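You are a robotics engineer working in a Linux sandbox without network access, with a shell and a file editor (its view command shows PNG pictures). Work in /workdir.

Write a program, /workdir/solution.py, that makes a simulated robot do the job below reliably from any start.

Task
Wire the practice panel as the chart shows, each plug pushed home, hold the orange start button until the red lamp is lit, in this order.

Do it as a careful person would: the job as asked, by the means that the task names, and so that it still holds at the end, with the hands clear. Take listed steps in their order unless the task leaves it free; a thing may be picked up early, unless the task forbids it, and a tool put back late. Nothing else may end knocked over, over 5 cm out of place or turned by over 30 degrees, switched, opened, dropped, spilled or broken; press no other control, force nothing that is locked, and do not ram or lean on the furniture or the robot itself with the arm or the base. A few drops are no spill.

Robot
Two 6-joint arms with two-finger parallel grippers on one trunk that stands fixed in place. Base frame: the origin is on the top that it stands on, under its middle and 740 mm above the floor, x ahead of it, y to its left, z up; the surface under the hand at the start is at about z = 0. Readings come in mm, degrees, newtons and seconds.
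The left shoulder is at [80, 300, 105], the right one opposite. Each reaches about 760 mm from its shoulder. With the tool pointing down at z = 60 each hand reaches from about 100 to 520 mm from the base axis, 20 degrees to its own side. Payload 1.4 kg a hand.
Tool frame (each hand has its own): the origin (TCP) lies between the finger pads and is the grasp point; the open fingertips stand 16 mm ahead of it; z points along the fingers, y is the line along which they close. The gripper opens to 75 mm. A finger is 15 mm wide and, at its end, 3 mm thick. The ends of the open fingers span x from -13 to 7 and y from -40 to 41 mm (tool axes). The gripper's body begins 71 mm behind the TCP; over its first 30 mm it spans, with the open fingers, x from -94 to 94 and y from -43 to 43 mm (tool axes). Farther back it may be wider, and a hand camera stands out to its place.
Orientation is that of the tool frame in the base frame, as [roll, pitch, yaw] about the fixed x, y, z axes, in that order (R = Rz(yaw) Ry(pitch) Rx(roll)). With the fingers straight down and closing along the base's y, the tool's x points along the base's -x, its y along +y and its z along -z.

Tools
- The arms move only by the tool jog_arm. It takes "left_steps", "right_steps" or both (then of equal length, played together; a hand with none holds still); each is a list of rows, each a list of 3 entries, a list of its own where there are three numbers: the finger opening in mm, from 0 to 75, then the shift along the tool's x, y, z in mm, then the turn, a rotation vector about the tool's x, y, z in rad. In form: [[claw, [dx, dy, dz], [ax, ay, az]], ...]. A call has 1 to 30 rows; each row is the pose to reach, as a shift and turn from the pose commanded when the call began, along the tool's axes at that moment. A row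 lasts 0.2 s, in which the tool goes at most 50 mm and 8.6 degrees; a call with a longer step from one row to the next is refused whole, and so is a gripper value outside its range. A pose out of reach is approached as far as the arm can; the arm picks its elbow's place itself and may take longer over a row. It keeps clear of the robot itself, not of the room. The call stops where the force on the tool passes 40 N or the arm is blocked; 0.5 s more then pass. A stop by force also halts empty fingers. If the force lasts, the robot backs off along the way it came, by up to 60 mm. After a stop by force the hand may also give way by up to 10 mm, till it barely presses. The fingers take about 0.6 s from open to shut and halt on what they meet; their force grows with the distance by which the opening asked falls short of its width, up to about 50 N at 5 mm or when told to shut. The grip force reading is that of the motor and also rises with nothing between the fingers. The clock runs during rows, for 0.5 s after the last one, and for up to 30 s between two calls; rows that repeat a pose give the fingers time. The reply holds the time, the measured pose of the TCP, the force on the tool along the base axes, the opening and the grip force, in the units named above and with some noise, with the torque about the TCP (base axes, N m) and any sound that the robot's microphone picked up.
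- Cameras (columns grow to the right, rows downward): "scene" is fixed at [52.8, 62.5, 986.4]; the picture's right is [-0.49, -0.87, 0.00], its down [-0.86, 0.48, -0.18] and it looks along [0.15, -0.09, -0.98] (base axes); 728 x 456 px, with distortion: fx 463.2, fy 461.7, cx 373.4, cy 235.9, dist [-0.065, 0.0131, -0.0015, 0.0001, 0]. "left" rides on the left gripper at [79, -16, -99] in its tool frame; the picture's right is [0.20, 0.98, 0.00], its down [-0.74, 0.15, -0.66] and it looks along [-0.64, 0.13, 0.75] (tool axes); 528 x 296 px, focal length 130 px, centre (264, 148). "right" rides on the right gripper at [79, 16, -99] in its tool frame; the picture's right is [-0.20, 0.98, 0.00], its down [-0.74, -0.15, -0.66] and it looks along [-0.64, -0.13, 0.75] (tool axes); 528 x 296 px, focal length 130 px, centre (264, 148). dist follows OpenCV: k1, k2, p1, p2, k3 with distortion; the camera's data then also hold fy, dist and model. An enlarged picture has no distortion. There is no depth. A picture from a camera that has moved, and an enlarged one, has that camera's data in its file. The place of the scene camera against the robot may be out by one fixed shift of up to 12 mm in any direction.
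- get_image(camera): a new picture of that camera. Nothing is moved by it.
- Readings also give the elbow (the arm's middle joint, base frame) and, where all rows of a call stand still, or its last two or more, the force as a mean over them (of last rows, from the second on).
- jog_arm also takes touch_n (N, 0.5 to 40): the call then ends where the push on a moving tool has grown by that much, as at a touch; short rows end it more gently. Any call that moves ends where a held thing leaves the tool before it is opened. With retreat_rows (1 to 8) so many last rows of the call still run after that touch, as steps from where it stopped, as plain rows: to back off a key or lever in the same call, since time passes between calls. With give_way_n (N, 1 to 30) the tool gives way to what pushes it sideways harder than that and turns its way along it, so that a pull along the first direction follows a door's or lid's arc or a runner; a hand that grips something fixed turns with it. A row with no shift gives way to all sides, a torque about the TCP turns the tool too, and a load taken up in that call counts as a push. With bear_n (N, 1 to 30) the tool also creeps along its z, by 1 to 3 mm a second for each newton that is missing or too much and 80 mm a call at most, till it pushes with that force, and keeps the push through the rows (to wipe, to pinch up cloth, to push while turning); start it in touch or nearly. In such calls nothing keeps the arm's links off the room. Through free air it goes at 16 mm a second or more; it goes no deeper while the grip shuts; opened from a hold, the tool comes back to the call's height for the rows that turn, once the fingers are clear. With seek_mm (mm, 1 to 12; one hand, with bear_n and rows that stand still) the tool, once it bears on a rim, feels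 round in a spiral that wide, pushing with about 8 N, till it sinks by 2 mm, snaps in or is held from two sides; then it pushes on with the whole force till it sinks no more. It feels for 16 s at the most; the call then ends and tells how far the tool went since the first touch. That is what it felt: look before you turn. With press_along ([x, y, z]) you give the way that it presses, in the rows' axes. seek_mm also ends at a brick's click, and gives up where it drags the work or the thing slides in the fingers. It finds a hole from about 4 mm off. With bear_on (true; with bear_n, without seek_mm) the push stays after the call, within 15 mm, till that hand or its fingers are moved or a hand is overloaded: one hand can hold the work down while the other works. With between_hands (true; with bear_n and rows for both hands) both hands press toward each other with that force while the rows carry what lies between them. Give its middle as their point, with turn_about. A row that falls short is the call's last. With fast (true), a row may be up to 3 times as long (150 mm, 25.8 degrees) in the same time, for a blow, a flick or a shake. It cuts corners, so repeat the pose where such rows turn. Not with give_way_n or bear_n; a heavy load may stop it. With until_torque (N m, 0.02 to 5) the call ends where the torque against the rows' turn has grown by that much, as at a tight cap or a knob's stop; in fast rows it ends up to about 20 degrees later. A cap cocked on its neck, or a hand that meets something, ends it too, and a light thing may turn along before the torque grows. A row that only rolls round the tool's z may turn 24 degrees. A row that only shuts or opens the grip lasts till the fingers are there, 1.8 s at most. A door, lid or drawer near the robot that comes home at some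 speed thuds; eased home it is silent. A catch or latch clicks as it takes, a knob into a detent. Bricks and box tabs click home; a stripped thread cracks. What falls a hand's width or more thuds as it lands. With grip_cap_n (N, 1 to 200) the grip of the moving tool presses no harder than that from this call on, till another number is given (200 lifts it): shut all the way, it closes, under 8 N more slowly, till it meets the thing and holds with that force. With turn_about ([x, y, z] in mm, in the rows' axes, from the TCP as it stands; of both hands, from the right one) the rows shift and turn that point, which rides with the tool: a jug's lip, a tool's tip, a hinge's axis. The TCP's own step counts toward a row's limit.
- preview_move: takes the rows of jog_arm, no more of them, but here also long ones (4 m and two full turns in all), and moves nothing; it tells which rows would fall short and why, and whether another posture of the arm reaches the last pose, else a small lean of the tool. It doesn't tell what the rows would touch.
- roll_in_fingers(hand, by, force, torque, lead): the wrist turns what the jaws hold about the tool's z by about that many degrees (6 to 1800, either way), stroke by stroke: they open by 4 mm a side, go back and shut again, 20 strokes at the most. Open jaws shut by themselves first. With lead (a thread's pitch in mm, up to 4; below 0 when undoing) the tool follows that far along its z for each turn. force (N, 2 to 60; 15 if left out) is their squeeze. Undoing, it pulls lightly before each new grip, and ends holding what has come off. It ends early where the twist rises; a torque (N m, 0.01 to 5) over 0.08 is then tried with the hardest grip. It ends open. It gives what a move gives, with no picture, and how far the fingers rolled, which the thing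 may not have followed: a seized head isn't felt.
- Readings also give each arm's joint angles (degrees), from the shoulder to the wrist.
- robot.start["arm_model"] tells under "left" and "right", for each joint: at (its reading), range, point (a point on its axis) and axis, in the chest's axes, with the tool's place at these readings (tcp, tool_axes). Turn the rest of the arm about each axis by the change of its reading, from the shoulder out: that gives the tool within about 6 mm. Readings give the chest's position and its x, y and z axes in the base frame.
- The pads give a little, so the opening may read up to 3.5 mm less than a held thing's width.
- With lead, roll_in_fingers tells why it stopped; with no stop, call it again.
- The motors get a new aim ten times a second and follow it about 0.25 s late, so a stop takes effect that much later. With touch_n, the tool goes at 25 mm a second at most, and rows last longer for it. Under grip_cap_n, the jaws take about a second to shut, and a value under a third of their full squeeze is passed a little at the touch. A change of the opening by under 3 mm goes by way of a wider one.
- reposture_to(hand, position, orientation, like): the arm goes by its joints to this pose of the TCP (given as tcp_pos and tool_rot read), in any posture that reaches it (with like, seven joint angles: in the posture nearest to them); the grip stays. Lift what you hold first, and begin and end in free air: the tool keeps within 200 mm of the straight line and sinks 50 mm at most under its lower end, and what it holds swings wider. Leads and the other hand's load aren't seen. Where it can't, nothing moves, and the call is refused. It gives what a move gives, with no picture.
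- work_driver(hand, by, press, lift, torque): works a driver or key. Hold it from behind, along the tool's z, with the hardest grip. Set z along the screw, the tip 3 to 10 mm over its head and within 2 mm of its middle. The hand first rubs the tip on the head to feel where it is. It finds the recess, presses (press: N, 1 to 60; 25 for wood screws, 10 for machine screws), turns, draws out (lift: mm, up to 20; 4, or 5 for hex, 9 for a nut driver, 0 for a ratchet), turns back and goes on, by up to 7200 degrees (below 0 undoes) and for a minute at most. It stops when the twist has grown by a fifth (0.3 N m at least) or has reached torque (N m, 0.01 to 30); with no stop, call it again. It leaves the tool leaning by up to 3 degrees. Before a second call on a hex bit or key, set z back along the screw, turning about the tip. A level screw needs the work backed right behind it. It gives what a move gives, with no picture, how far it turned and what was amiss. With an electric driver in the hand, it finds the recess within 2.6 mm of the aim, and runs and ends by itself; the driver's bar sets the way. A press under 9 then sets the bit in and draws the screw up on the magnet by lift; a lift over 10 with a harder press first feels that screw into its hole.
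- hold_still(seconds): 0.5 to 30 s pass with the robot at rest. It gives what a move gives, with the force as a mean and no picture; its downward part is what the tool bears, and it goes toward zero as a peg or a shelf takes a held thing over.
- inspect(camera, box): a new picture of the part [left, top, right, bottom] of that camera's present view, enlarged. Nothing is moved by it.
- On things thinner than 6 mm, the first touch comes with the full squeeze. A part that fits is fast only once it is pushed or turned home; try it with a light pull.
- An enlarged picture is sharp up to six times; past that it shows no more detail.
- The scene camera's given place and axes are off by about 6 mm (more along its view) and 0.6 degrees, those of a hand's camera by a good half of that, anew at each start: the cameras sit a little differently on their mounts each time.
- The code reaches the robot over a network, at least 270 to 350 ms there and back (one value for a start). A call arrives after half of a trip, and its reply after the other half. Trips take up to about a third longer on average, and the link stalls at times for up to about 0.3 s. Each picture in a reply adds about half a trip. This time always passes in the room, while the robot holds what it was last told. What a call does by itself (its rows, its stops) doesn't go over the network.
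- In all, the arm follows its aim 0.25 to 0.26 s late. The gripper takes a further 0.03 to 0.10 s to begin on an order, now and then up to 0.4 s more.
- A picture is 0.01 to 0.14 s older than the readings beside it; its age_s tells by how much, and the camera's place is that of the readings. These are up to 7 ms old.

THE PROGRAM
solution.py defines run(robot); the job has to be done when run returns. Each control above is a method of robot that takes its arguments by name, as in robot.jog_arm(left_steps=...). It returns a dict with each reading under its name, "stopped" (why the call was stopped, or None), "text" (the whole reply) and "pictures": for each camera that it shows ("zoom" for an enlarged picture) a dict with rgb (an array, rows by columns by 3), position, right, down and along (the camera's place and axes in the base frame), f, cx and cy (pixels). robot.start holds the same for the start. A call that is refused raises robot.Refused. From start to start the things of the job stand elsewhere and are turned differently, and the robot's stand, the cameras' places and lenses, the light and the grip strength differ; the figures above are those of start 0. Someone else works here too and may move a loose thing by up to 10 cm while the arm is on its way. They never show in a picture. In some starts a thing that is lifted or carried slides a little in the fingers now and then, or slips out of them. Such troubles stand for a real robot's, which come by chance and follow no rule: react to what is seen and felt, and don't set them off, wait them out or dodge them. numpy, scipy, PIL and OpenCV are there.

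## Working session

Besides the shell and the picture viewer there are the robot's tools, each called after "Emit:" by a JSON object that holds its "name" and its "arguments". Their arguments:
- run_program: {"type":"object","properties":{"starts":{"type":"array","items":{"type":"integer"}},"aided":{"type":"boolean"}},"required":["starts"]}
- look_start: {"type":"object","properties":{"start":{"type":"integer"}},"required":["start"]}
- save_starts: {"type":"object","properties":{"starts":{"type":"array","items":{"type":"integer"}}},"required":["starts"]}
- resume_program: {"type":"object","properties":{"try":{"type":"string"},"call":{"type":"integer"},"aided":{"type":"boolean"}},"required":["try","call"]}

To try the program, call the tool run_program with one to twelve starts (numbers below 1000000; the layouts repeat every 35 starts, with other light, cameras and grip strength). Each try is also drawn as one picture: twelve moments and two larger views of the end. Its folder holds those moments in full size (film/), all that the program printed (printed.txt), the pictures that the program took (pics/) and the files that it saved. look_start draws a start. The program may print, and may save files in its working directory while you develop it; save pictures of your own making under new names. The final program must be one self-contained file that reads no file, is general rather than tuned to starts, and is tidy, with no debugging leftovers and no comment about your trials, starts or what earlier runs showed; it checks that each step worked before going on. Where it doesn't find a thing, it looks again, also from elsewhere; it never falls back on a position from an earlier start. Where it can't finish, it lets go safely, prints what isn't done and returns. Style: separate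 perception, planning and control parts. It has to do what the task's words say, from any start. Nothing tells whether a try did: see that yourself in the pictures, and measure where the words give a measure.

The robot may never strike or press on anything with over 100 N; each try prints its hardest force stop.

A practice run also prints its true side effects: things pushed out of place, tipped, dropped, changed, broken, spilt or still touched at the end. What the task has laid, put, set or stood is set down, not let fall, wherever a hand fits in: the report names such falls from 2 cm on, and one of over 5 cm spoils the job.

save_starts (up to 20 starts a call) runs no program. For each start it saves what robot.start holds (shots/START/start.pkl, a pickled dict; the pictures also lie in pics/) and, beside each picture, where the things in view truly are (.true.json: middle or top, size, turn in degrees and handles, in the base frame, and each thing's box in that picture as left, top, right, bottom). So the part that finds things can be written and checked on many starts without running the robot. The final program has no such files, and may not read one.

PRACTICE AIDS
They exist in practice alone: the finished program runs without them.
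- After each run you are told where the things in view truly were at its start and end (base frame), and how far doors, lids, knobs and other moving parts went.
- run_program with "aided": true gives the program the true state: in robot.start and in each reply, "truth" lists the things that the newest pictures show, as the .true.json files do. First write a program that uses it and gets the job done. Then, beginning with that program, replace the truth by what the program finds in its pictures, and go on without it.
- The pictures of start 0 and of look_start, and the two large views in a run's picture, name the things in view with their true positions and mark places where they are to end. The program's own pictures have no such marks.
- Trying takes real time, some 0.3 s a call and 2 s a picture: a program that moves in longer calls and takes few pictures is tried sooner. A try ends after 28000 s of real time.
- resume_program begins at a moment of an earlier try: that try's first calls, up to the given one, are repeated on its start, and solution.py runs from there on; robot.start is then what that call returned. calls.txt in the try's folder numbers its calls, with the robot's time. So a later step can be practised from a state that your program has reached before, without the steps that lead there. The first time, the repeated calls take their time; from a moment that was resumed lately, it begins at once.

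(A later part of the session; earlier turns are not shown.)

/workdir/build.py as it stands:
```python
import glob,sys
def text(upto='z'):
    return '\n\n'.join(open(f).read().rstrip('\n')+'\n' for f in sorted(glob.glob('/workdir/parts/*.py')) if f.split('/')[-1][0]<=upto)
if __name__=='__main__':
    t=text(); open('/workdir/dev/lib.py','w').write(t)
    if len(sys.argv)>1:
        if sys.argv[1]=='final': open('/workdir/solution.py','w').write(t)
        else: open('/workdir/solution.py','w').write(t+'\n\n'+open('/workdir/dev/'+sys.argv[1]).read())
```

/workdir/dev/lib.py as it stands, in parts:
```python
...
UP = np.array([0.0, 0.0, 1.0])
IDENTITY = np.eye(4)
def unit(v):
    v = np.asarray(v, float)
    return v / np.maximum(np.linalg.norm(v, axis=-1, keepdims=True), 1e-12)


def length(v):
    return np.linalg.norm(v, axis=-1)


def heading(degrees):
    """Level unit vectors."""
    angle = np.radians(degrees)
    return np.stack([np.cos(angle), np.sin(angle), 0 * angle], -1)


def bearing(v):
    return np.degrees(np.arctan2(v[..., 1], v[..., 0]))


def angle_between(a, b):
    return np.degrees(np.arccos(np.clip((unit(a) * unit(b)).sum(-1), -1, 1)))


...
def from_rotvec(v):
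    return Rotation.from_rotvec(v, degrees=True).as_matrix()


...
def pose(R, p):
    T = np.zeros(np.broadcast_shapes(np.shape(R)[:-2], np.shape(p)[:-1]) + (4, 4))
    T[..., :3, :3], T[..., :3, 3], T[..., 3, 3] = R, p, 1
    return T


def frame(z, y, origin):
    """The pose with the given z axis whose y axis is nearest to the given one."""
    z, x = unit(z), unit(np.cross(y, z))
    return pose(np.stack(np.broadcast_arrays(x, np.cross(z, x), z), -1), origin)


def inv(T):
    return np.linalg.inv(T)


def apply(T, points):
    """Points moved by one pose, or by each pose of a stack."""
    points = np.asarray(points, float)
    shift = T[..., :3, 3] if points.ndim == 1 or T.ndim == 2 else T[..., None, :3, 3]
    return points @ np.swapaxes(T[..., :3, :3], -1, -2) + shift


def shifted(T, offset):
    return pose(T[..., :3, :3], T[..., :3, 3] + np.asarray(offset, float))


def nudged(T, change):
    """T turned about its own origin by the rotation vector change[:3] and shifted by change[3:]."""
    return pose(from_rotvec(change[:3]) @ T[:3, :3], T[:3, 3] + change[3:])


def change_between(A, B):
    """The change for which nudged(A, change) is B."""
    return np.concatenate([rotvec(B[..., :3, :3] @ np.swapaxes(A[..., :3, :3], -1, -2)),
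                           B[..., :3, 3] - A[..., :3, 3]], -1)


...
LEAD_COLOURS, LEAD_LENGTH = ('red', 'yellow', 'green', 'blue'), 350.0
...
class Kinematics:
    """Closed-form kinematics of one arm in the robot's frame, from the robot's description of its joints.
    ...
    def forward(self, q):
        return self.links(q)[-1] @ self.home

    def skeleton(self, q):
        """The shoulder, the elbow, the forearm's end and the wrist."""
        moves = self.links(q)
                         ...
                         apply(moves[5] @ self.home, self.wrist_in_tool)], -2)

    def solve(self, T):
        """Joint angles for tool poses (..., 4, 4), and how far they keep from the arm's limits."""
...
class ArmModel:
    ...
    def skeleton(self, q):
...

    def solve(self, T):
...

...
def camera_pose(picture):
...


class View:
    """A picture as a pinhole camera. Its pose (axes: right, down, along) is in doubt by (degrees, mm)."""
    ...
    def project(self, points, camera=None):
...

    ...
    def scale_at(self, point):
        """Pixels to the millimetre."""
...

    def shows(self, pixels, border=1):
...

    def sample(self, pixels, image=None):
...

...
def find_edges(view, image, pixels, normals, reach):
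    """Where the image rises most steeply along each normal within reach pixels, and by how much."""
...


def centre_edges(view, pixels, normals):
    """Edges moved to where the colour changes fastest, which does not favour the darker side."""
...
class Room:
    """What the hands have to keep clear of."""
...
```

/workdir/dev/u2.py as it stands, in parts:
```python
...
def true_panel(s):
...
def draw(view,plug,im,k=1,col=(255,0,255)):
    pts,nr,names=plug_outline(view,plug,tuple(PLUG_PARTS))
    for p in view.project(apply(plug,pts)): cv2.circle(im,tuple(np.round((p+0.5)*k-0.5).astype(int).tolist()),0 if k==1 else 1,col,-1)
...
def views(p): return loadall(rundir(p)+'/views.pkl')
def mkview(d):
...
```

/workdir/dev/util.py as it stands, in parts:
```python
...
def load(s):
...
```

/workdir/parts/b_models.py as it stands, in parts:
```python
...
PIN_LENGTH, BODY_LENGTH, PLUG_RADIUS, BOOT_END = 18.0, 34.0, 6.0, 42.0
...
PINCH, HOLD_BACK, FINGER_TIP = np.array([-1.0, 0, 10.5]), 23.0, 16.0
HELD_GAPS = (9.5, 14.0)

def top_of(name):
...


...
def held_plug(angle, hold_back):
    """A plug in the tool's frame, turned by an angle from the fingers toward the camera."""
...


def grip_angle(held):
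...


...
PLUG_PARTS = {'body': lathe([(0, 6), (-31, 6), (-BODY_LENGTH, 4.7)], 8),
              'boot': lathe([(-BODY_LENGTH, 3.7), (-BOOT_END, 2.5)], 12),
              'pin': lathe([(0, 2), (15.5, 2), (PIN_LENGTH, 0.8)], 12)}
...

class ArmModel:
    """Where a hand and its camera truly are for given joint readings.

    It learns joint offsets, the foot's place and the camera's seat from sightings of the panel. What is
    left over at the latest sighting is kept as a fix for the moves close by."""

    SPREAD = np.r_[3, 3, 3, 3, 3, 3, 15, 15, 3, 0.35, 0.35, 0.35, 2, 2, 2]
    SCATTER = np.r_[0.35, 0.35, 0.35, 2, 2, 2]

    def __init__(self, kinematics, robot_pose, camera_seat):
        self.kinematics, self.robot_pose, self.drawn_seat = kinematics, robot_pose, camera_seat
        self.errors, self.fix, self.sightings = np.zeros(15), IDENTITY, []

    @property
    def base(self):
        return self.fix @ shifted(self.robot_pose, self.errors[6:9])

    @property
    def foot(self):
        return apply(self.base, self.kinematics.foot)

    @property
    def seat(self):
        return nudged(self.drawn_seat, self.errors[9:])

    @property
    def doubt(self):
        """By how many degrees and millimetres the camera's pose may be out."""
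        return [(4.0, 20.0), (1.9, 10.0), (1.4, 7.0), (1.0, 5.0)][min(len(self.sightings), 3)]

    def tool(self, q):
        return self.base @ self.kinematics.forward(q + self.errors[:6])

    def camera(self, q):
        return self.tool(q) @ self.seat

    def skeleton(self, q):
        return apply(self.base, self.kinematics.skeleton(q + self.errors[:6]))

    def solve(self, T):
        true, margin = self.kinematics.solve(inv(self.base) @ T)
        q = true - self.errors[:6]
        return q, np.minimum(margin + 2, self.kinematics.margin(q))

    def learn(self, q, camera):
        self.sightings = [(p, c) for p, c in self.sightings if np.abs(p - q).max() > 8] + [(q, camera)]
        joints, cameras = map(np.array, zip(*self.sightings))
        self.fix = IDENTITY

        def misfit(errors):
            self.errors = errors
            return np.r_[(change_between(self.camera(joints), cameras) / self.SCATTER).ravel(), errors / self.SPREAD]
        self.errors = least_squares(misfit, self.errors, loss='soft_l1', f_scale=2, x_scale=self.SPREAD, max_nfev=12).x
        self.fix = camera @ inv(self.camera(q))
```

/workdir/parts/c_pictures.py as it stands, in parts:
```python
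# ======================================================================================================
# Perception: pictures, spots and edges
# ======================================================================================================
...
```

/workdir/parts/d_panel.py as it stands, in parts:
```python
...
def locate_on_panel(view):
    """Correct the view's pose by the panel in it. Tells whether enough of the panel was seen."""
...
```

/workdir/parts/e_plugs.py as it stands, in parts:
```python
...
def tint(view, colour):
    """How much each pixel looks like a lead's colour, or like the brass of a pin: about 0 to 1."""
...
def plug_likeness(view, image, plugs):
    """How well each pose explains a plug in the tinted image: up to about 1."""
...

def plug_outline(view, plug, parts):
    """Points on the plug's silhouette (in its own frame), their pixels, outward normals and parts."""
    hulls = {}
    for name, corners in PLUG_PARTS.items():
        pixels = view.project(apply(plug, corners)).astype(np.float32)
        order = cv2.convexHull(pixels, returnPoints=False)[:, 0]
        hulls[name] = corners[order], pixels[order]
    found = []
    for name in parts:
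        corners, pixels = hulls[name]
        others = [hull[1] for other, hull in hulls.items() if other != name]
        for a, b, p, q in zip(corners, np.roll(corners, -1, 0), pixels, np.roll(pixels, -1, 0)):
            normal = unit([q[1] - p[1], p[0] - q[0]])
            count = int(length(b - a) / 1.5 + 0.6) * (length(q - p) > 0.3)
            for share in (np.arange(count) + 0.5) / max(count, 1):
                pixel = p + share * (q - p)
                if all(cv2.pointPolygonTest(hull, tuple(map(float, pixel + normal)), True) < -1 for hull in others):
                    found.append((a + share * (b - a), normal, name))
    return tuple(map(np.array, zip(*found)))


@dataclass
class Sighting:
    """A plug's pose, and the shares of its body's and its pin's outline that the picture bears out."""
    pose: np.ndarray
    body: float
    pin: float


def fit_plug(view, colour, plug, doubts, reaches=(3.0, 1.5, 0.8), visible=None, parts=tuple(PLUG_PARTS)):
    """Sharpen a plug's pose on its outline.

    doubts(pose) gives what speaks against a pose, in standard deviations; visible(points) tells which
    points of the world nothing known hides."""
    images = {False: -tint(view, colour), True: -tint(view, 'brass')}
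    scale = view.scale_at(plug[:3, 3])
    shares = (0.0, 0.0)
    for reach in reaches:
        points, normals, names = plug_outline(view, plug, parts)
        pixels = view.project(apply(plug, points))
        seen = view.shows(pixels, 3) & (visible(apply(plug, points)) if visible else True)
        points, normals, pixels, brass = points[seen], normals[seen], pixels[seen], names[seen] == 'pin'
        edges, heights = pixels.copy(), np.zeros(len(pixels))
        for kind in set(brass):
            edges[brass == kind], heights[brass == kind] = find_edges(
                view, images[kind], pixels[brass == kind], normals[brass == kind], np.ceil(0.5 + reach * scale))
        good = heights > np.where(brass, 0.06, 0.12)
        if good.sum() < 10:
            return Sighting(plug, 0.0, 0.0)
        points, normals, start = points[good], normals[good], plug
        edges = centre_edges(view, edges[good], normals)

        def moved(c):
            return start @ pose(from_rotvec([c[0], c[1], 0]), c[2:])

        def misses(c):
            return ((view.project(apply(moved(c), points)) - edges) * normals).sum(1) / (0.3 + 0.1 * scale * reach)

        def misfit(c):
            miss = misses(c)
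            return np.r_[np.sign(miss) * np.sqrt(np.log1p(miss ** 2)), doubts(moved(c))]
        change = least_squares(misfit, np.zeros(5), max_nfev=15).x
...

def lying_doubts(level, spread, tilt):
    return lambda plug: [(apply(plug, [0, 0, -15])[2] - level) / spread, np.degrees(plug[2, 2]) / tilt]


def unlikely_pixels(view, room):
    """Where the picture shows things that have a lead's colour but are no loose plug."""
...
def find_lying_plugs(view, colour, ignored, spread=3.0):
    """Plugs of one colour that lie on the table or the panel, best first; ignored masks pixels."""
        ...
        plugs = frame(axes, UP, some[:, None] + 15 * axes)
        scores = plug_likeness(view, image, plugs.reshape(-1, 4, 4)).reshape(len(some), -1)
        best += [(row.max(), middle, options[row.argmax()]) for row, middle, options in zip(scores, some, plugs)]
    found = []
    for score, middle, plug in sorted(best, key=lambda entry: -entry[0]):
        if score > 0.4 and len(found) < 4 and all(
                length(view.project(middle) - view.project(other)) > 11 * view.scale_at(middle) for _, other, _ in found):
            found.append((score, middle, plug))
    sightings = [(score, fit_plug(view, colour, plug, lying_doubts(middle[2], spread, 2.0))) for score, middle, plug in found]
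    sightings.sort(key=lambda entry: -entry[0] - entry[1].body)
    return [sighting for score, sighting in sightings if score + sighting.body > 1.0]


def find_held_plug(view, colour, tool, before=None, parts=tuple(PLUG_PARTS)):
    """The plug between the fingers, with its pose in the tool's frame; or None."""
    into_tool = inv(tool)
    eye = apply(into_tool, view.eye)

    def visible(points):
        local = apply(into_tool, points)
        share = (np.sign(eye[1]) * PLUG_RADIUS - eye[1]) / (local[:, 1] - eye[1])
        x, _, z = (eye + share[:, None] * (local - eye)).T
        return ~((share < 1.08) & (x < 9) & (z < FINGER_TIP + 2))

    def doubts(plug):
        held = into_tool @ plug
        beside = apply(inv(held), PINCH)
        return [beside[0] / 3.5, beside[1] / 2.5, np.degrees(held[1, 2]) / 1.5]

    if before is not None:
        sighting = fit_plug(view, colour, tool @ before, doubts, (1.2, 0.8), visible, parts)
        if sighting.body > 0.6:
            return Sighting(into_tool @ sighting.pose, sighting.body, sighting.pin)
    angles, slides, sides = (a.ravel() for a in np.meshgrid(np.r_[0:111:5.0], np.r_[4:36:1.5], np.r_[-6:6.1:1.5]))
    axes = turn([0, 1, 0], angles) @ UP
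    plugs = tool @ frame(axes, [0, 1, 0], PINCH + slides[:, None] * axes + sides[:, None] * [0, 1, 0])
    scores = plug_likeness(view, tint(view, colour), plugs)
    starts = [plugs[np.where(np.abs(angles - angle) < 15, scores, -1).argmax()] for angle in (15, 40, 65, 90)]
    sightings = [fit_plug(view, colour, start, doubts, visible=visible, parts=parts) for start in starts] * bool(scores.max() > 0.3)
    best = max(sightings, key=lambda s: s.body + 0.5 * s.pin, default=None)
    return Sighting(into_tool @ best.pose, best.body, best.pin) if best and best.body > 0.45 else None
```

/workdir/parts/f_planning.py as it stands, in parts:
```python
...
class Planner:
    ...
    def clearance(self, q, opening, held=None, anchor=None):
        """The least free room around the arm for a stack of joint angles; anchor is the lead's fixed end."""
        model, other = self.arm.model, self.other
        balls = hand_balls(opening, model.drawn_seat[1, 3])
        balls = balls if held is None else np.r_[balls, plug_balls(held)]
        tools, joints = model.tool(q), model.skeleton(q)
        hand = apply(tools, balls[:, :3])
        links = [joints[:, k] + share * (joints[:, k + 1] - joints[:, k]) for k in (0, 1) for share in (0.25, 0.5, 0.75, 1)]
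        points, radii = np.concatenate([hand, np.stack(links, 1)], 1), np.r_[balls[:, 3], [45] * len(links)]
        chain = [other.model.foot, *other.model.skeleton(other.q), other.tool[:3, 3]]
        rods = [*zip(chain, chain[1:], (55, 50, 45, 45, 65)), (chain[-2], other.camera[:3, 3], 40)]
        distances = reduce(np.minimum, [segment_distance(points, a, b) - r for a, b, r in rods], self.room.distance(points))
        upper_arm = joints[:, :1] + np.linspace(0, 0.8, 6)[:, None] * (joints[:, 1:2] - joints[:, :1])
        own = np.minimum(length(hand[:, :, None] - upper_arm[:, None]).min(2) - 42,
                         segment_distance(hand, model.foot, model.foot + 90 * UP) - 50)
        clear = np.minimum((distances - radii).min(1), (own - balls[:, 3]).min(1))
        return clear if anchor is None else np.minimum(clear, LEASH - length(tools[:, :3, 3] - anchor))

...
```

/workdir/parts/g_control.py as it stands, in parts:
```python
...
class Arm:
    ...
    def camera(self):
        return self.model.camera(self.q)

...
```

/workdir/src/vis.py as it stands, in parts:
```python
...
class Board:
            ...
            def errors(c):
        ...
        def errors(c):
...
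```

View /workdir/dev/v.png

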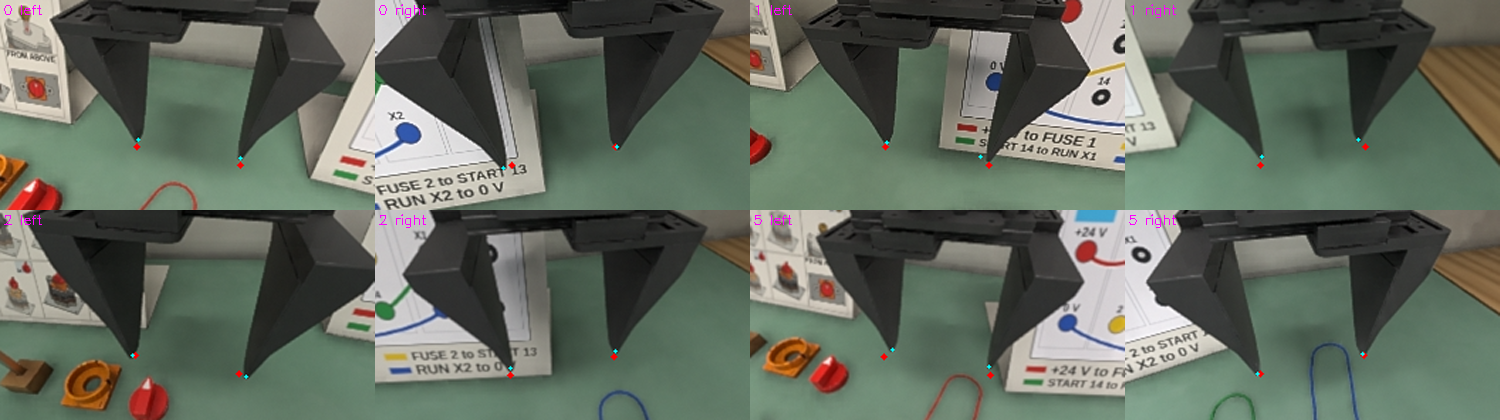

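```bash
cd /workdir
cat > /tmp/ins.py <<'E'
def find_fingertip(view, tip):
    """The pixel of a dark fingertip that is near the given point; None where it does not stand out."""
    end, root, beside = view.project([tip, tip + [0, np.sign(tip[1]), -10], tip + [0, 1, 0]])
    along = unit(end - root)
    steps = np.arange(-16, 10, 0.1)[:, None, None] * along + np.arange(-12, 12, 0.1)[:, None] * [along[1], -along[0]]
    pixels = end + length(beside - end) * steps
    patch = view.sample(pixels).max(2)
    dark, light = np.percentile(patch[:30], 8), np.median(patch)
    count, labels = cv2.connectedComponents((patch < (dark + light) / 2).astype(np.uint8))
    finger = labels == 1 + np.bincount(labels[0], minlength=count + 1)[1:].argmax()
    widths = finger.sum(1) / 10
    last = np.flatnonzero(np.r_[9, widths[1:]] > 1.2)[-1]
    if light < 1.5 * dark + 10 or not 60 < last < len(widths) - 5 or not 2 < widths[last - 25] < 9:
        return None
    return pixels[last - 20:last][finger[last - 20:last]].mean(0)


def find_camera_seat(view, gap):
    """The camera's true pose from the open fingers, for a view posed in the tool's frame; or None."""
    tips = np.array([FINGER_MARK + [0, gap / 2, 0]] * 2) * [[1, 1, 1], [1, -1, 1]]
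    pixels = [find_fingertip(view, tip) for tip in tips]
    if any(pixel is None for pixel in pixels):
        return None
    result = least_squares(lambda shift: (view.project(tips, shifted(view.pose, shift)) - pixels).ravel(), np.zeros(3))
    return shifted(view.pose, result.x) if length(result.fun) < 0.8 * view.scale_at(tips[0]) else None
E
cd dev && cat > t10.py <<'E'
from u2 import *
FINGER_MARK=np.array([4.2,1.5,15.3]); exec(open('/tmp/ins.py').read())
np.set_printoptions(precision=2)
def seat_of(s,h):
    st=load(s); T=pose(Rotation.from_euler('xyz',st[h+'_tool_rot'],degrees=True).as_matrix(),st[h+'_tcp_pos']); pic=st['pictures'][h]
    seat=inv(T)@camera_pose(pic); return seat,find_camera_seat(View(pic,seat,(0,0)),st[h+'_finger_gap'])
D=[(a[:3,:3].T@(b[:3,3]-a[:3,3])) for s in range(35) for h in ('left','right') for a,b in [seat_of(s,h)] if b is not None]
print(len(D),np.mean(D,0),np.std(D,0),np.abs(D).max(0))
data=[]
for s in (8,15,33):
    c=pickle.load(open('/workdir/runs/012_start%d/cal.pkl'%s,'rb')); R=inv(true_panel(s)); st=load(s)
    for h in ('left','right'):
        k=Kinematics(st['arm_model'][h],np.array([0,0,105.])); drawn,seat=seat_of(s,h); Q=[];C=[]
        for r in c['rec']:
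            if r['h']!=h: continue
            v=View(r['pic'],R@camera_pose(r['pic']),(4,20))
            if locate_on_panel(v): Q.append(k.solve(r['T'])[0]); C.append(v.pose)
        data.append((s,h,k,R,drawn,seat,np.array(Q),np.array(C)))
pickle.dump(data,open('cal2.pkl','wb'))
for s,h,k,R,drawn,seat,Q,C in data: print(s,h,len(Q),seat[:3,3]-drawn[:3,3],Q.std(0))
E
python t10.py; cat > t11.py <<'E'
from u2 import *
np.set_printoptions(precision=2)
data=pickle.load(open('cal2.pkl','rb'))
def loads(k,q):
    sk=k.skeleton(q); T=k.forward(q); hand=apply(T,[-35,0,-90.]); ah=heading(bearing(sk[...,3,:]-k.foot)); r=lambda p,i:((p-sk[...,i,:])*ah).sum(-1)/300
    return np.stack([r(hand,0)+r(sk[...,1,:],0)*1.2+r(sk[...,2,:],0)*.6,r(hand,1)+.6*r(sk[...,2,:],1),r(hand,2)],-1)
def run(name,SP,usefinger=True):
  tot=[];X=[]
  for s,h,k,R,drawn,seat,Q,C in data:
    def tool(e,q):
        q=q+e[:6]; q=q.copy(); q[:,1:4]+=e[15:18]*loads(k,q); q=q+e[21:27]*(q-[0,20,90,40,90,0])/50
        return nudged(R,np.r_[e[18:21],e[6:9]])@k.forward(q)
    S=seat if usefinger else drawn
    def fit(idx):
        def mis(x):
            e=x*SP; d=change_between(tool(e,Q[idx])@nudged(IDENTITY,e[9:15]),C[idx]@inv(S)); return np.r_[(d/[.4,.4,.4,1.5,1.5,1.5]).ravel(),x]
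        return least_squares(mis,np.zeros(len(SP)),loss='soft_l1',f_scale=2).x*SP
    errs=[]
    for f in range(3):
        tr=np.arange(len(Q))%3!=f; e=fit(tr); errs.append(change_between(tool(e,Q[~tr])@nudged(IDENTITY,e[9:15]),C[~tr]@inv(S)))
    errs=np.concatenate(errs); tot.append(np.sqrt((errs**2).mean(0))); X.append(fit(np.ones(len(Q),bool)))
  print(name,np.mean(tot,0)); return np.array(X)
base=np.r_[[3]*6,15,15,3,np.zeros(18)]
run('base',base); run('nofinger',base,False)
a=base.copy(); a[9:15]=[.4,.4,.4,2,2,2]; print(run('seat',a)[:,9:15])
a=base.copy(); a[15:18]=1.5; print(run('sag',a)[:,[1,2,3,15,16,17,8]])
a[18:21]=.5; run('sag+tilt',a); a[21:27]=.5; print(run('sag+tilt+gain',a)[:,18:])
E
python t11.py
```

```text
62 [-0.07 -0.26  0.12] [1.86 2.17 4.81] [ 4.34  7.95 13.44]
8 left 14 [-1.92  2.32  2.78] [20.69 15.56 16.16 11.97 18.96 57.39]
8 right 14 [ 2.38 -1.44 -0.38] [24.27 17.82 14.43 11.23 19.18 48.92]
15 left 13 [ 3.34 -1.27 -5.44] [20.82 15.85 16.42 11.25 18.21 58.98]
15 right 14 [-0.75 -3.2   8.1 ] [23.99 17.84 14.46 11.25 19.08 49.04]
33 left 14 [ 7.74 -1.09 -6.98] [20.73 15.52 16.13 11.98 18.95 57.4 ]
33 right 14 [0.06 3.91 1.45] [24.06 17.91 14.52 11.2  19.09 48.88]
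base [0.5  0.55 0.22 1.45 1.35 1.76]
nofinger [0.49 0.59 0.22 2.71 2.72 2.46]
seat [0.45 0.51 0.22 1.34 1.43 1.72]
[[-0.22  0.25  0.    0.69 -0.72 -0.51]
 [ 0.39  0.1  -0.05  0.05  0.94  0.91]
 [-0.12  0.4   0.03  0.22 -0.46 -0.8 ]
 [ 0.1   0.4  -0.   -0.62  0.9   1.45]
 [-0.08  0.51  0.03 -0.31 -0.88  0.19]
 [ 0.26  0.17 -0.04 -0.19  0.72  0.91]]
sag [0.51 0.5  0.21 1.51 1.19 1.77]
[[ 0.12 -0.29  2.23  0.24  0.35  0.9  -0.17]
 [-0.1  -1.51  0.31  0.27  1.22 -0.07 -0.38]
 [-0.15 -0.15  4.22  0.15  0.56  0.55 -0.22]
 [ 0.47 -1.39 -4.66  0.39  0.51  0.18  1.61]
 [ 0.9  -0.21 -1.1   0.16 -0.37  1.53  0.47]
 [ 0.09 -1.46 -0.83  0.2   0.96 -0.02 -0.18]]
sag+tilt [0.36 0.46 0.21 1.32 1.09 1.52]
sag+tilt+gain [0.4  0.47 0.21 1.37 1.08 1.54]
[[-0.09 -1.12 -0.06 -0.17 -0.06 -0.17 -0.14 -0.28 -0.02]
 [ 0.1  -1.23  0.03 -0.01  0.22 -0.05 -0.25 -0.06  0.  ]
 [-0.31 -0.95 -0.1  -0.06 -0.04  0.   -0.01 -0.27 -0.08]
 [-0.39 -0.56 -0.1  -0.12  0.2  -0.07 -0.31 -0.28 -0.02]
 [ 0.05 -0.88 -0.    0.11 -0.03 -0.24 -0.51 -0.16 -0.07]
 [-0.01 -0.81  0.01 -0.04  0.16 -0.07 -0.17 -0.1  -0.01]]
```

```bash
cd /workdir && python - <<'E'
p='parts/b_models.py'; s=open(p).read()
a=s.index("class ArmModel:")
s=s[:a]+'''class ArmModel:
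    """Where a hand and its camera truly are for given joint readings.

    It learns the joints' offsets and the foot's pose from sightings of the panel. What is left over at the
    latest sighting is kept as a fix for the moves close by."""

    SPREAD = np.r_[3, 3, 3, 3, 3, 3, 1, 1, 1, 15, 15, 3]
    SCATTER = np.r_[0.4, 0.4, 0.4, 1.5, 1.5, 1.5]

    def __init__(self, kinematics, robot_pose, seat):
        self.kinematics, self.seat = kinematics, seat
        self.drawn_foot = robot_pose @ pose(np.eye(3), kinematics.foot)
        self.errors, self.fix, self.sightings = np.zeros(12), IDENTITY, []

    @property
    def base(self):
        return self.fix @ nudged(self.drawn_foot, self.errors[6:]) @ pose(np.eye(3), -self.kinematics.foot)

    @property
    def foot(self):
        return apply(self.base, self.kinematics.foot)

    @property
    def doubt(self):
        """By how many degrees and millimetres the camera's pose may be out."""
        return [(4.0, 20.0), (1.9, 10.0), (1.4, 7.0), (1.0, 5.0)][min(len(self.sightings), 3)]

    def tool(self, q):
        return self.base @ self.kinematics.forward(q + self.errors[:6])

    def skeleton(self, q):
        return apply(self.base, self.kinematics.skeleton(q + self.errors[:6]))

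    def solve(self, T):
        true, margin = self.kinematics.solve(inv(self.base) @ T)
        q = true - self.errors[:6]
        return q, np.minimum(margin + 2, self.kinematics.margin(q))

    def learn(self, q, camera):
        self.sightings = [(p, c) for p, c in self.sightings if np.abs(p - q).max() > 8] + [(q, camera)]
        joints, cameras = map(np.array, zip(*self.sightings))
        self.fix, tools = IDENTITY, cameras @ inv(self.seat)

        def misfit(errors):
            self.errors = errors
            return np.r_[(change_between(self.tool(joints), tools) / self.SCATTER).ravel(), errors / self.SPREAD]
        self.errors = least_squares(misfit, self.errors, loss='soft_l1', f_scale=2, x_scale=self.SPREAD, max_nfev=12).x
        self.fix = tools[-1] @ inv(self.tool(q))
'''
s=s.replace("HELD_GAPS =","FINGER_MARK = np.array([4.2, 1.5, 15.3])\nHELD_GAPS =")
open(p,'w').write(s)
p='parts/c_pictures.py'; s=open(p).read()
if 'find_fingertip' not in s: s=s.rstrip('\n')+'\n\n\n'+open('/tmp/ins.py').read()
s=s.replace("pictures, spots and edges","pictures, spots, edges and the fingers")
open(p,'w').write(s)
p='parts/f_planning.py'; s=open(p).read(); s=s.replace("model.drawn_seat[1, 3]","model.seat[1, 3]"); open(p,'w').write(s)
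p='parts/g_control.py'; s=open(p).read(); s=s.replace("return self.model.camera(self.q)","return self.tool @ self.model.seat"); open(p,'w').write(s)
E
python build.py; cd dev; cat > t12.py <<'E'
from u2 import *
np.set_printoptions(precision=1)
def seat_of(s,h):
    st=load(s); T=pose(Rotation.from_euler('xyz',st[h+'_tool_rot'],degrees=True).as_matrix(),st[h+'_tcp_pos']); pic=st['pictures'][h]
    return find_camera_seat(View(pic,inv(T)@camera_pose(pic),(0,0)),st[h+'_finger_gap'])
def held_text(h): return 'ang %.1f back %.1f off %s yaw %.1f'%(grip_angle(h),(h[:3,3]-PINCH)@h[:3,2],apply(inv(h),PINCH)[:2],np.degrees(h[1,2]))
S={h:seat_of(8,h) for h in ('left','right')}; ims=[];lab=[]
for d in views('020'):
    if d.get('held') is None: continue
    v=mkview(d); seat=S[d['arm']]; extra=''
    if d['n'] in (103,143,186):
        locate_on_panel(v); sock={103:'START 13',143:'RUN X1',186:'START 14'}[d['n']]; extra='TRUE '+held_text(seat@inv(v.pose)@frame(-UP,(v.pose@inv(seat))[:3,1],top_of(sock)))
    v.pose=seat
    pri=41 if d['n']<104 else 37 if d['n']<145 else 32
    if d['n'] in (31,33,69,71,119,121,157,159): pri=68
    def doubts(h):
        b=apply(inv(h),PINCH); return [b[0]/3,b[1]/2,np.degrees(h[1,2])/1.5,(grip_angle(h)-pri)/10]
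    eye=v.eye
    def visible(local):
        share = (np.sign(eye[1]) * PLUG_RADIUS - eye[1]) / (local[:, 1] - eye[1])
        x, _, z = (eye + share[:, None] * (local - eye)).T
        return ~((share < 1.08) & (x < 9) & (z < FINGER_TIP + 2))
    r=fit_plug(v,d['colour'],held_plug(pri,25),doubts,(3,1.5,.8,.8),visible)
    print(d['n'],'%.1f'%v.scale_at(PINCH),held_text(r.pose),'%.2f %.2f'%(r.body,r.pin),extra)
    if d['n'] in (31,40,42,80,99,103,119,127,129,139,143,182):
        p=v.project(apply(r.pose,[0,0,-6])); w=30*v.scale_at(PINCH); k=340/(2*w); M=np.array([[k,0,170-k*p[0]],[0,k,170-k*p[1]]]); im=cv2.warpAffine(v.rgb,M,(340,340),flags=cv2.INTER_CUBIC)
        pts,_,_=plug_outline(v,r.pose,tuple(PLUG_PARTS)); pts=apply(r.pose,pts)
        for q,ok in zip(v.project(pts)*k+M[:,2],visible(pts)): cv2.circle(im,tuple(q.round().astype(int).tolist()),1,(255,0,255) if ok else (0,255,255),-1)
        ims.append(im[::-1,::-1][:,50:290])
cv2.imwrite('v.png',np.vstack([np.hstack(ims[:6]),np.hstack(ims[6:])])[:,:,::-1])
E
python t12.py
```

```text
31 3.1 ang 70.4 back 22.7 off [ 1.5 -0.1] yaw -1.3 0.82 0.92 
33 1.0 ang 66.4 back 23.9 off [ 3.  -0.6] yaw -1.5 0.55 0.82 
40 3.1 ang 48.2 back 24.0 off [ 4.7 -0.3] yaw -0.4 0.87 0.78 
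42 2.5 ang 46.1 back 22.6 off [-0.3  0.6] yaw 0.7 0.55 0.62 
69 3.0 ang 67.3 back 27.1 off [-1.2  0.4] yaw 0.8 0.85 0.79 
71 1.0 ang 68.3 back 26.5 off [2.9 0.7] yaw 0.9 0.71 0.68 
78 3.0 ang 43.5 back 27.2 off [2.1 0.2] yaw 0.0 0.81 0.76 
80 2.4 ang 47.7 back 27.4 off [4.6 0.6] yaw 0.6 0.88 0.45 
83 3.0 ang 46.0 back 27.1 off [1.8 0.1] yaw 0.1 0.77 0.77 
87 3.0 ang 48.3 back 27.1 off [4.2 0.5] yaw 0.7 0.66 0.86 
91 3.2 ang 41.4 back 27.5 off [2.4 0.2] yaw -0.2 0.73 0.76 
95 3.2 ang 41.0 back 27.6 off [2.4 0.3] yaw -0.1 0.78 0.81 
99 3.3 ang 41.4 back 27.5 off [2.  0.2] yaw -0.1 0.69 0.71 
101 3.7 ang 42.4 back 27.4 off [2.3 0.2] yaw -0.1 0.82 0.67 
103 4.9 ang 49.1 back 27.0 off [1.3 0.2] yaw 0.1 0.78 0.04 TRUE ang 49.3 back 26.8 off [0.8 0. ] yaw 0.1
119 3.0 ang 73.0 back 24.1 off [3.7 0.4] yaw -0.5 0.88 0.91 
121 1.1 ang 76.6 back 23.5 off [4.8 0.1] yaw -0.8 0.63 0.77 
127 3.0 ang 46.6 back 25.7 off [4.1 0.2] yaw -0.1 0.67 0.82 
129 2.4 ang 43.7 back 26.5 off [5.4 0.4] yaw -0.2 0.71 0.57 
131 3.0 ang 41.9 back 26.9 off [5.  0.4] yaw -0.5 0.74 0.73 
135 3.1 ang 47.0 back 26.4 off [6.6 0.4] yaw -0.1 0.81 0.86 
139 3.3 ang 44.3 back 26.9 off [6.2 0.5] yaw -0.3 0.88 0.77 
141 3.5 ang 46.7 back 26.6 off [6.7 0.5] yaw -0.2 0.92 0.78 
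143 4.9 ang 47.0 back 26.3 off [6.  0.2] yaw -0.3 0.73 0.00 TRUE ang 46.7 back 25.7 off [ 1.7 -0.2] yaw -0.3
157 3.0 ang 72.7 back 23.6 off [4.6 0.5] yaw -0.5 0.93 0.77 
159 1.0 ang 84.8 back 22.1 off [6.3 0.7] yaw 1.1 0.54 0.57 
166 3.0 ang 36.7 back 29.2 off [5.5 0.7] yaw 0.5 0.85 0.75 
168 2.5 ang 34.4 back 28.5 off [3.3 0.4] yaw 0.2 0.69 0.55 
170 2.9 ang 34.0 back 28.4 off [2.8 0.4] yaw 0.3 0.67 0.79 
174 3.1 ang 31.6 back 28.6 off [2.2 0.4] yaw 0.2 0.63 0.84 
178 3.2 ang 33.1 back 28.5 off [2.6 0.4] yaw 0.4 0.72 0.80 
182 3.2 ang 26.8 back 29.2 off [1.  0.3] yaw -0.3 0.74 0.75 
184 3.3 ang 33.0 back 28.5 off [2.6 0.5] yaw 0.4 0.78 0.65 
186 4.0 ang 31.3 back 28.5 off [2.  0.3] yaw -0.2 0.79 0.11 TRUE ang 32.3 back 28.1 off [-1.4  1.1] yaw 1.9
```

View /workdir/dev/v.png

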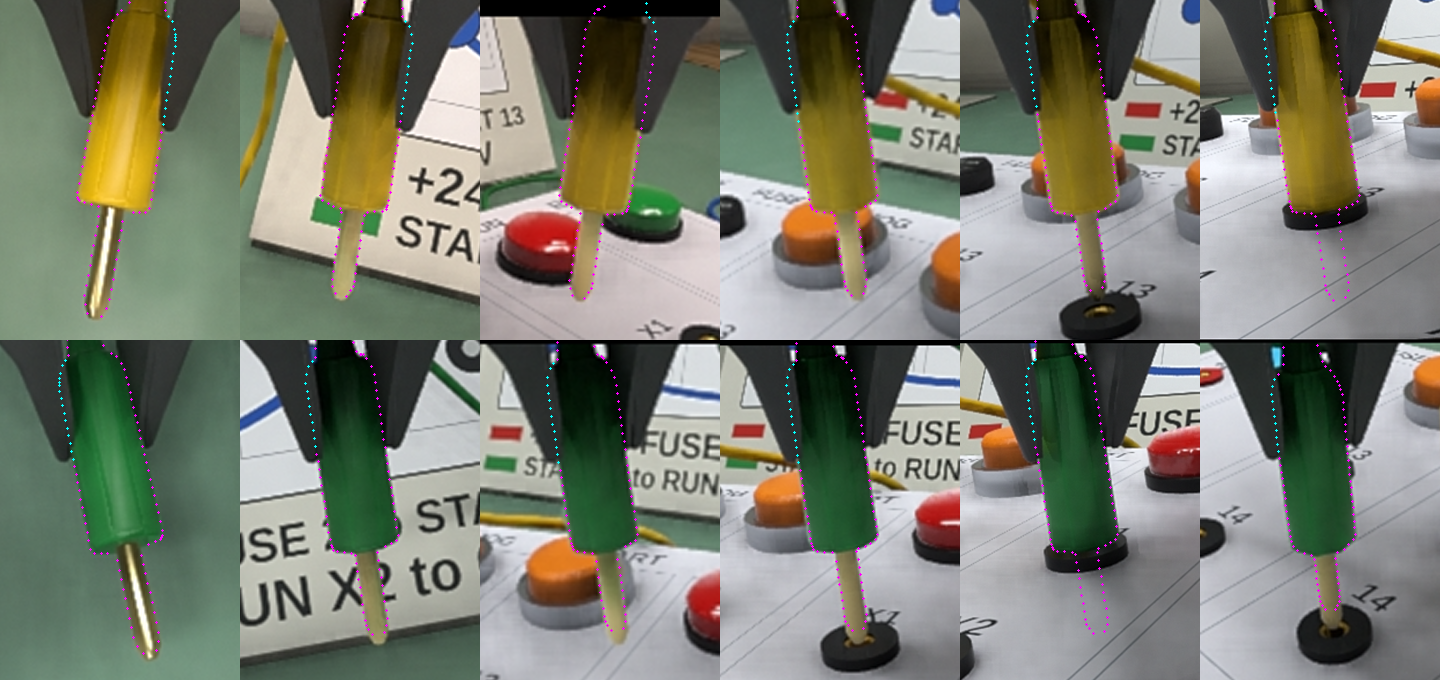

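```bash
cd /workdir && python - <<'E'
p='parts/e_plugs.py'; s=open(p).read()
a=s.index("@dataclass\nclass Sighting"); b=s.index("def lying_doubts")
s=s[:a]+'''@dataclass
class Sighting:
    """A plug's pose, and the shares of its body's and its pin's outline that the picture bears out."""
    pose: np.ndarray
    body: float
    pin: float
    likeness: float = 0.0


def fit_plug(view, image, plug, doubts, visible=None):
    """Sharpen a plug's pose on its outline in the tinted image.

    doubts(pose) gives what speaks against a pose, in standard deviations; visible(points) tells which
    points of the world nothing known hides. Blur may make the outline a little wide or narrow."""
    images = {False: -image, True: -tint(view, 'brass')}
    scale, shares, swell = view.scale_at(plug[:3, 3]), (0.0, 0.0), 0.0
    for reach in (3.0, 1.5, 0.8):
        points, normals, names = plug_outline(view, plug)
        pixels = view.project(apply(plug, points))
        seen = view.shows(pixels, 3) & (visible(apply(plug, points)) if visible else True)
        points, normals, pixels, brass = points[seen], normals[seen], pixels[seen], names[seen] == 'pin'
        edges, heights = pixels.copy(), np.zeros(len(pixels))
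        for kind in set(brass):
            edges[brass == kind], heights[brass == kind] = find_edges(
                view, images[kind], pixels[brass == kind], normals[brass == kind], np.ceil(1 + reach * scale))
        good = heights > np.where(brass, 0.06, 0.12)
        if good.sum() < 10:
            return Sighting(plug, 0.0, 0.0)
        points, normals, edges, start = points[good], normals[good], edges[good], plug
        edges = np.where(brass[good, None], centre_edges(view, edges, normals), edges)

        def moved(c):
            return start @ pose(from_rotvec([c[0], c[1], 0]), c[2:5])

        def misses(c):
            miss = ((view.project(apply(moved(c), points)) - edges) * normals).sum(1) + c[5] * ~brass[good]
            return miss / (0.35 + 0.1 * scale * reach)

        def misfit(c):
            miss = misses(c)
            return np.r_[0.6 * np.sign(miss) * np.sqrt(np.log1p(miss ** 2)), doubts(moved(c)), c[5] / 0.3]
        change = least_squares(misfit, np.r_[np.zeros(5), swell], max_nfev=15).x
        plug, swell = moved(change), change[5]
        good[good] = np.abs(misses(change)) < 2
        shares = [good[brass == kind].sum() / max((brass == kind).sum(), 8) for kind in (False, True)]
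    return Sighting(plug, *shares, plug_likeness(view, image, plug[None])[0])


'''+s[b:]
s=s.replace("def plug_outline(view, plug, parts):","def plug_outline(view, plug):").replace("    for name in parts:\n        corners, pixels = hulls[name]\n","    for name, (corners, pixels) in hulls.items():\n")
a=s.index("    sightings = [(score, fit_plug"); b=s.index("def find_held_plug")
s=s[:a]+'''    return [fit_plug(view, image, plug, lying_doubts(middle[2], spread, 2.0)) for score, middle, plug in found]


'''+s[b:]
open(p,'w').write(s)
E
python build.py; sed -i 's/plug_outline(view,plug,tuple(PLUG_PARTS))/plug_outline(view,plug)/' dev/u2.py; cd dev; cat > t13.py <<'E'
from u2 import *
for run in sys.argv[1:]:
  for d in views(run):
    if d['kind'] not in('scene','sight_lying'): continue
    v=mkview(d); room=Room(np.zeros(3),d['chart'],d['seated']); ig=unlikely_pixels(v,room); t0=time.time(); out=''
    for c in LEAD_COLOURS:
        T=d['true'][c]
        for g in find_lying_plugs(v,c,ig):
            e=min(T,key=lambda t:length(t[:3,3]-g.pose[:3,3])) if T else IDENTITY
            ok=length(e[:3,3]-g.pose[:3,3])<14 and angle_between(e[:3,2],g.pose[:3,2])<20
            out+=' %s%02.0f/%02.0f/%02.0f'%(c[0].upper() if ok else '('+c[0],g.likeness*100,g.body*100,g.pin*100)
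    print(d['n'],d['kind'][:7],out,'%.1fs'%(time.time()-t0))
E
python t13.py 020
```

```text
21 scene  R98/96/55 R98/99/40 (r49/38/00 R98/75/35 Y91/80/57 Y89/73/20 Y78/66/43 (y56/46/00 G86/92/65 G81/97/55 (g56/53/19 G63/53/60 B96/96/50 B95/97/75 B79/62/55 (b54/57/25 1.4s
22 scene  R99/88/65 R96/97/12 (r49/50/05 (r31/30/00 Y90/79/67 Y92/82/55 Y75/56/43 (y59/46/58 G82/92/75 G84/90/65 (g55/49/24 (g55/50/25 B95/94/85 B95/99/70 B69/58/50 (b54/51/25 1.2s
24 sight_l  R99/88/73 R98/85/55 R66/52/27 (r48/51/59 Y86/73/59 Y85/63/59 (y56/36/59 (y49/35/59 (g00/00/00 0.6s
26 sight_l  R85/92/00 (r57/38/14 (r53/38/00 Y87/80/88 Y81/93/92 (y65/32/00 Y87/44/67 0.4s
48 scene  R98/93/50 R98/96/20 (r48/38/00 R97/73/35 Y93/89/95 (y60/53/35 (y62/51/20 (y48/46/00 G86/99/55 G82/94/50 (g57/49/10 G62/56/75 B96/93/55 B95/100/70 B76/62/65 (b55/56/15 1.2s
49 scene  R98/96/65 R95/95/12 (r61/47/05 (r26/29/00 Y92/90/95 (y59/54/35 (y61/51/45 (y47/41/00 G83/96/90 G84/97/65 (g54/43/19 (g54/60/25 B96/93/80 B95/96/85 B68/57/40 (b53/51/30 1.1s
51 sight_l  (r38/23/00 (r32/25/00 Y94/80/77 (y61/54/68 Y81/54/50 (y51/34/50 G68/88/55 G64/87/45 (g52/47/15 (g56/41/00 B97/85/48 B98/85/32 B97/72/57 B71/56/17 0.9s
54 sight_l  (r29/19/18 Y95/82/91 Y91/54/52 (y59/49/55 (y39/25/00 G87/87/77 G82/87/68 (g00/00/00 (g42/50/00 B99/90/60 B99/89/67 B62/43/10 B74/51/45 0.8s
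56 sight_l  (r38/16/00 Y92/83/86 (y61/43/42 (y56/28/00 (y40/38/00 (g00/00/00 0.3s
59 sight_l  (r68/42/18 (r00/00/00 Y91/86/95 (y59/46/62 Y84/51/59 (y52/31/24 G59/90/73 (g54/64/10 (g46/44/12 (g54/56/00 B95/93/77 B92/87/52 B93/84/52 B94/67/50 0.8s
62 sight_l  Y93/86/59 (y55/47/67 Y78/46/38 (y00/00/00 0.2s
107 scene  R98/99/45 R98/99/20 (r47/35/00 R98/73/35 G86/90/45 G82/92/50 (g54/56/24 G67/57/70 B96/99/40 B95/93/70 B69/54/40 (b55/57/15 0.9s
108 scene  R98/97/80 R95/93/12 (r00/00/00 (r20/32/00 G85/96/65 G82/92/65 (g55/43/14 G67/54/35 B95/96/85 B95/97/85 B68/57/55 (b54/49/25 0.8s
109 scene  R98/95/45 R98/97/70 (r50/41/00 R98/74/30 G86/96/55 G82/89/50 (g56/51/19 G74/61/75 B96/100/70 B95/99/65 B78/64/60 (b54/57/15 0.9s
110 scene  R98/96/75 R96/97/12 (r00/00/00 (r27/34/00 G82/89/60 G84/93/70 (g56/51/24 (g55/56/25 B95/96/85 B96/93/75 B70/60/45 (b53/44/25 0.8s
112 sight_l  (r29/16/00 G82/89/68 G79/81/55 (g53/42/14 (g40/38/05 B98/89/64 B97/99/59 B98/48/36 B97/50/67 0.6s
114 sight_l  G88/82/82 G82/85/86 (g55/21/14 (g48/21/00 (b33/41/00 0.3s
147 scene  R98/93/55 R98/96/40 (r49/37/00 R98/73/35 G86/93/55 (g60/50/05 G64/51/35 B96/99/50 B95/99/70 B69/61/35 (b55/57/20 0.9s
148 scene  R98/96/85 R95/92/12 (r00/00/00 (r25/28/00 G85/92/70 (g56/47/05 G65/51/35 B95/96/85 B96/94/75 B71/60/50 (b54/51/30 0.7s
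150 sight_l  (r00/00/00 (r49/32/00 G82/76/50 (g52/43/00 B97/86/50 B96/93/00 B96/81/00 B97/55/38 0.6s
152 sight_l  G87/82/82 G45/43/27 0.2s
```

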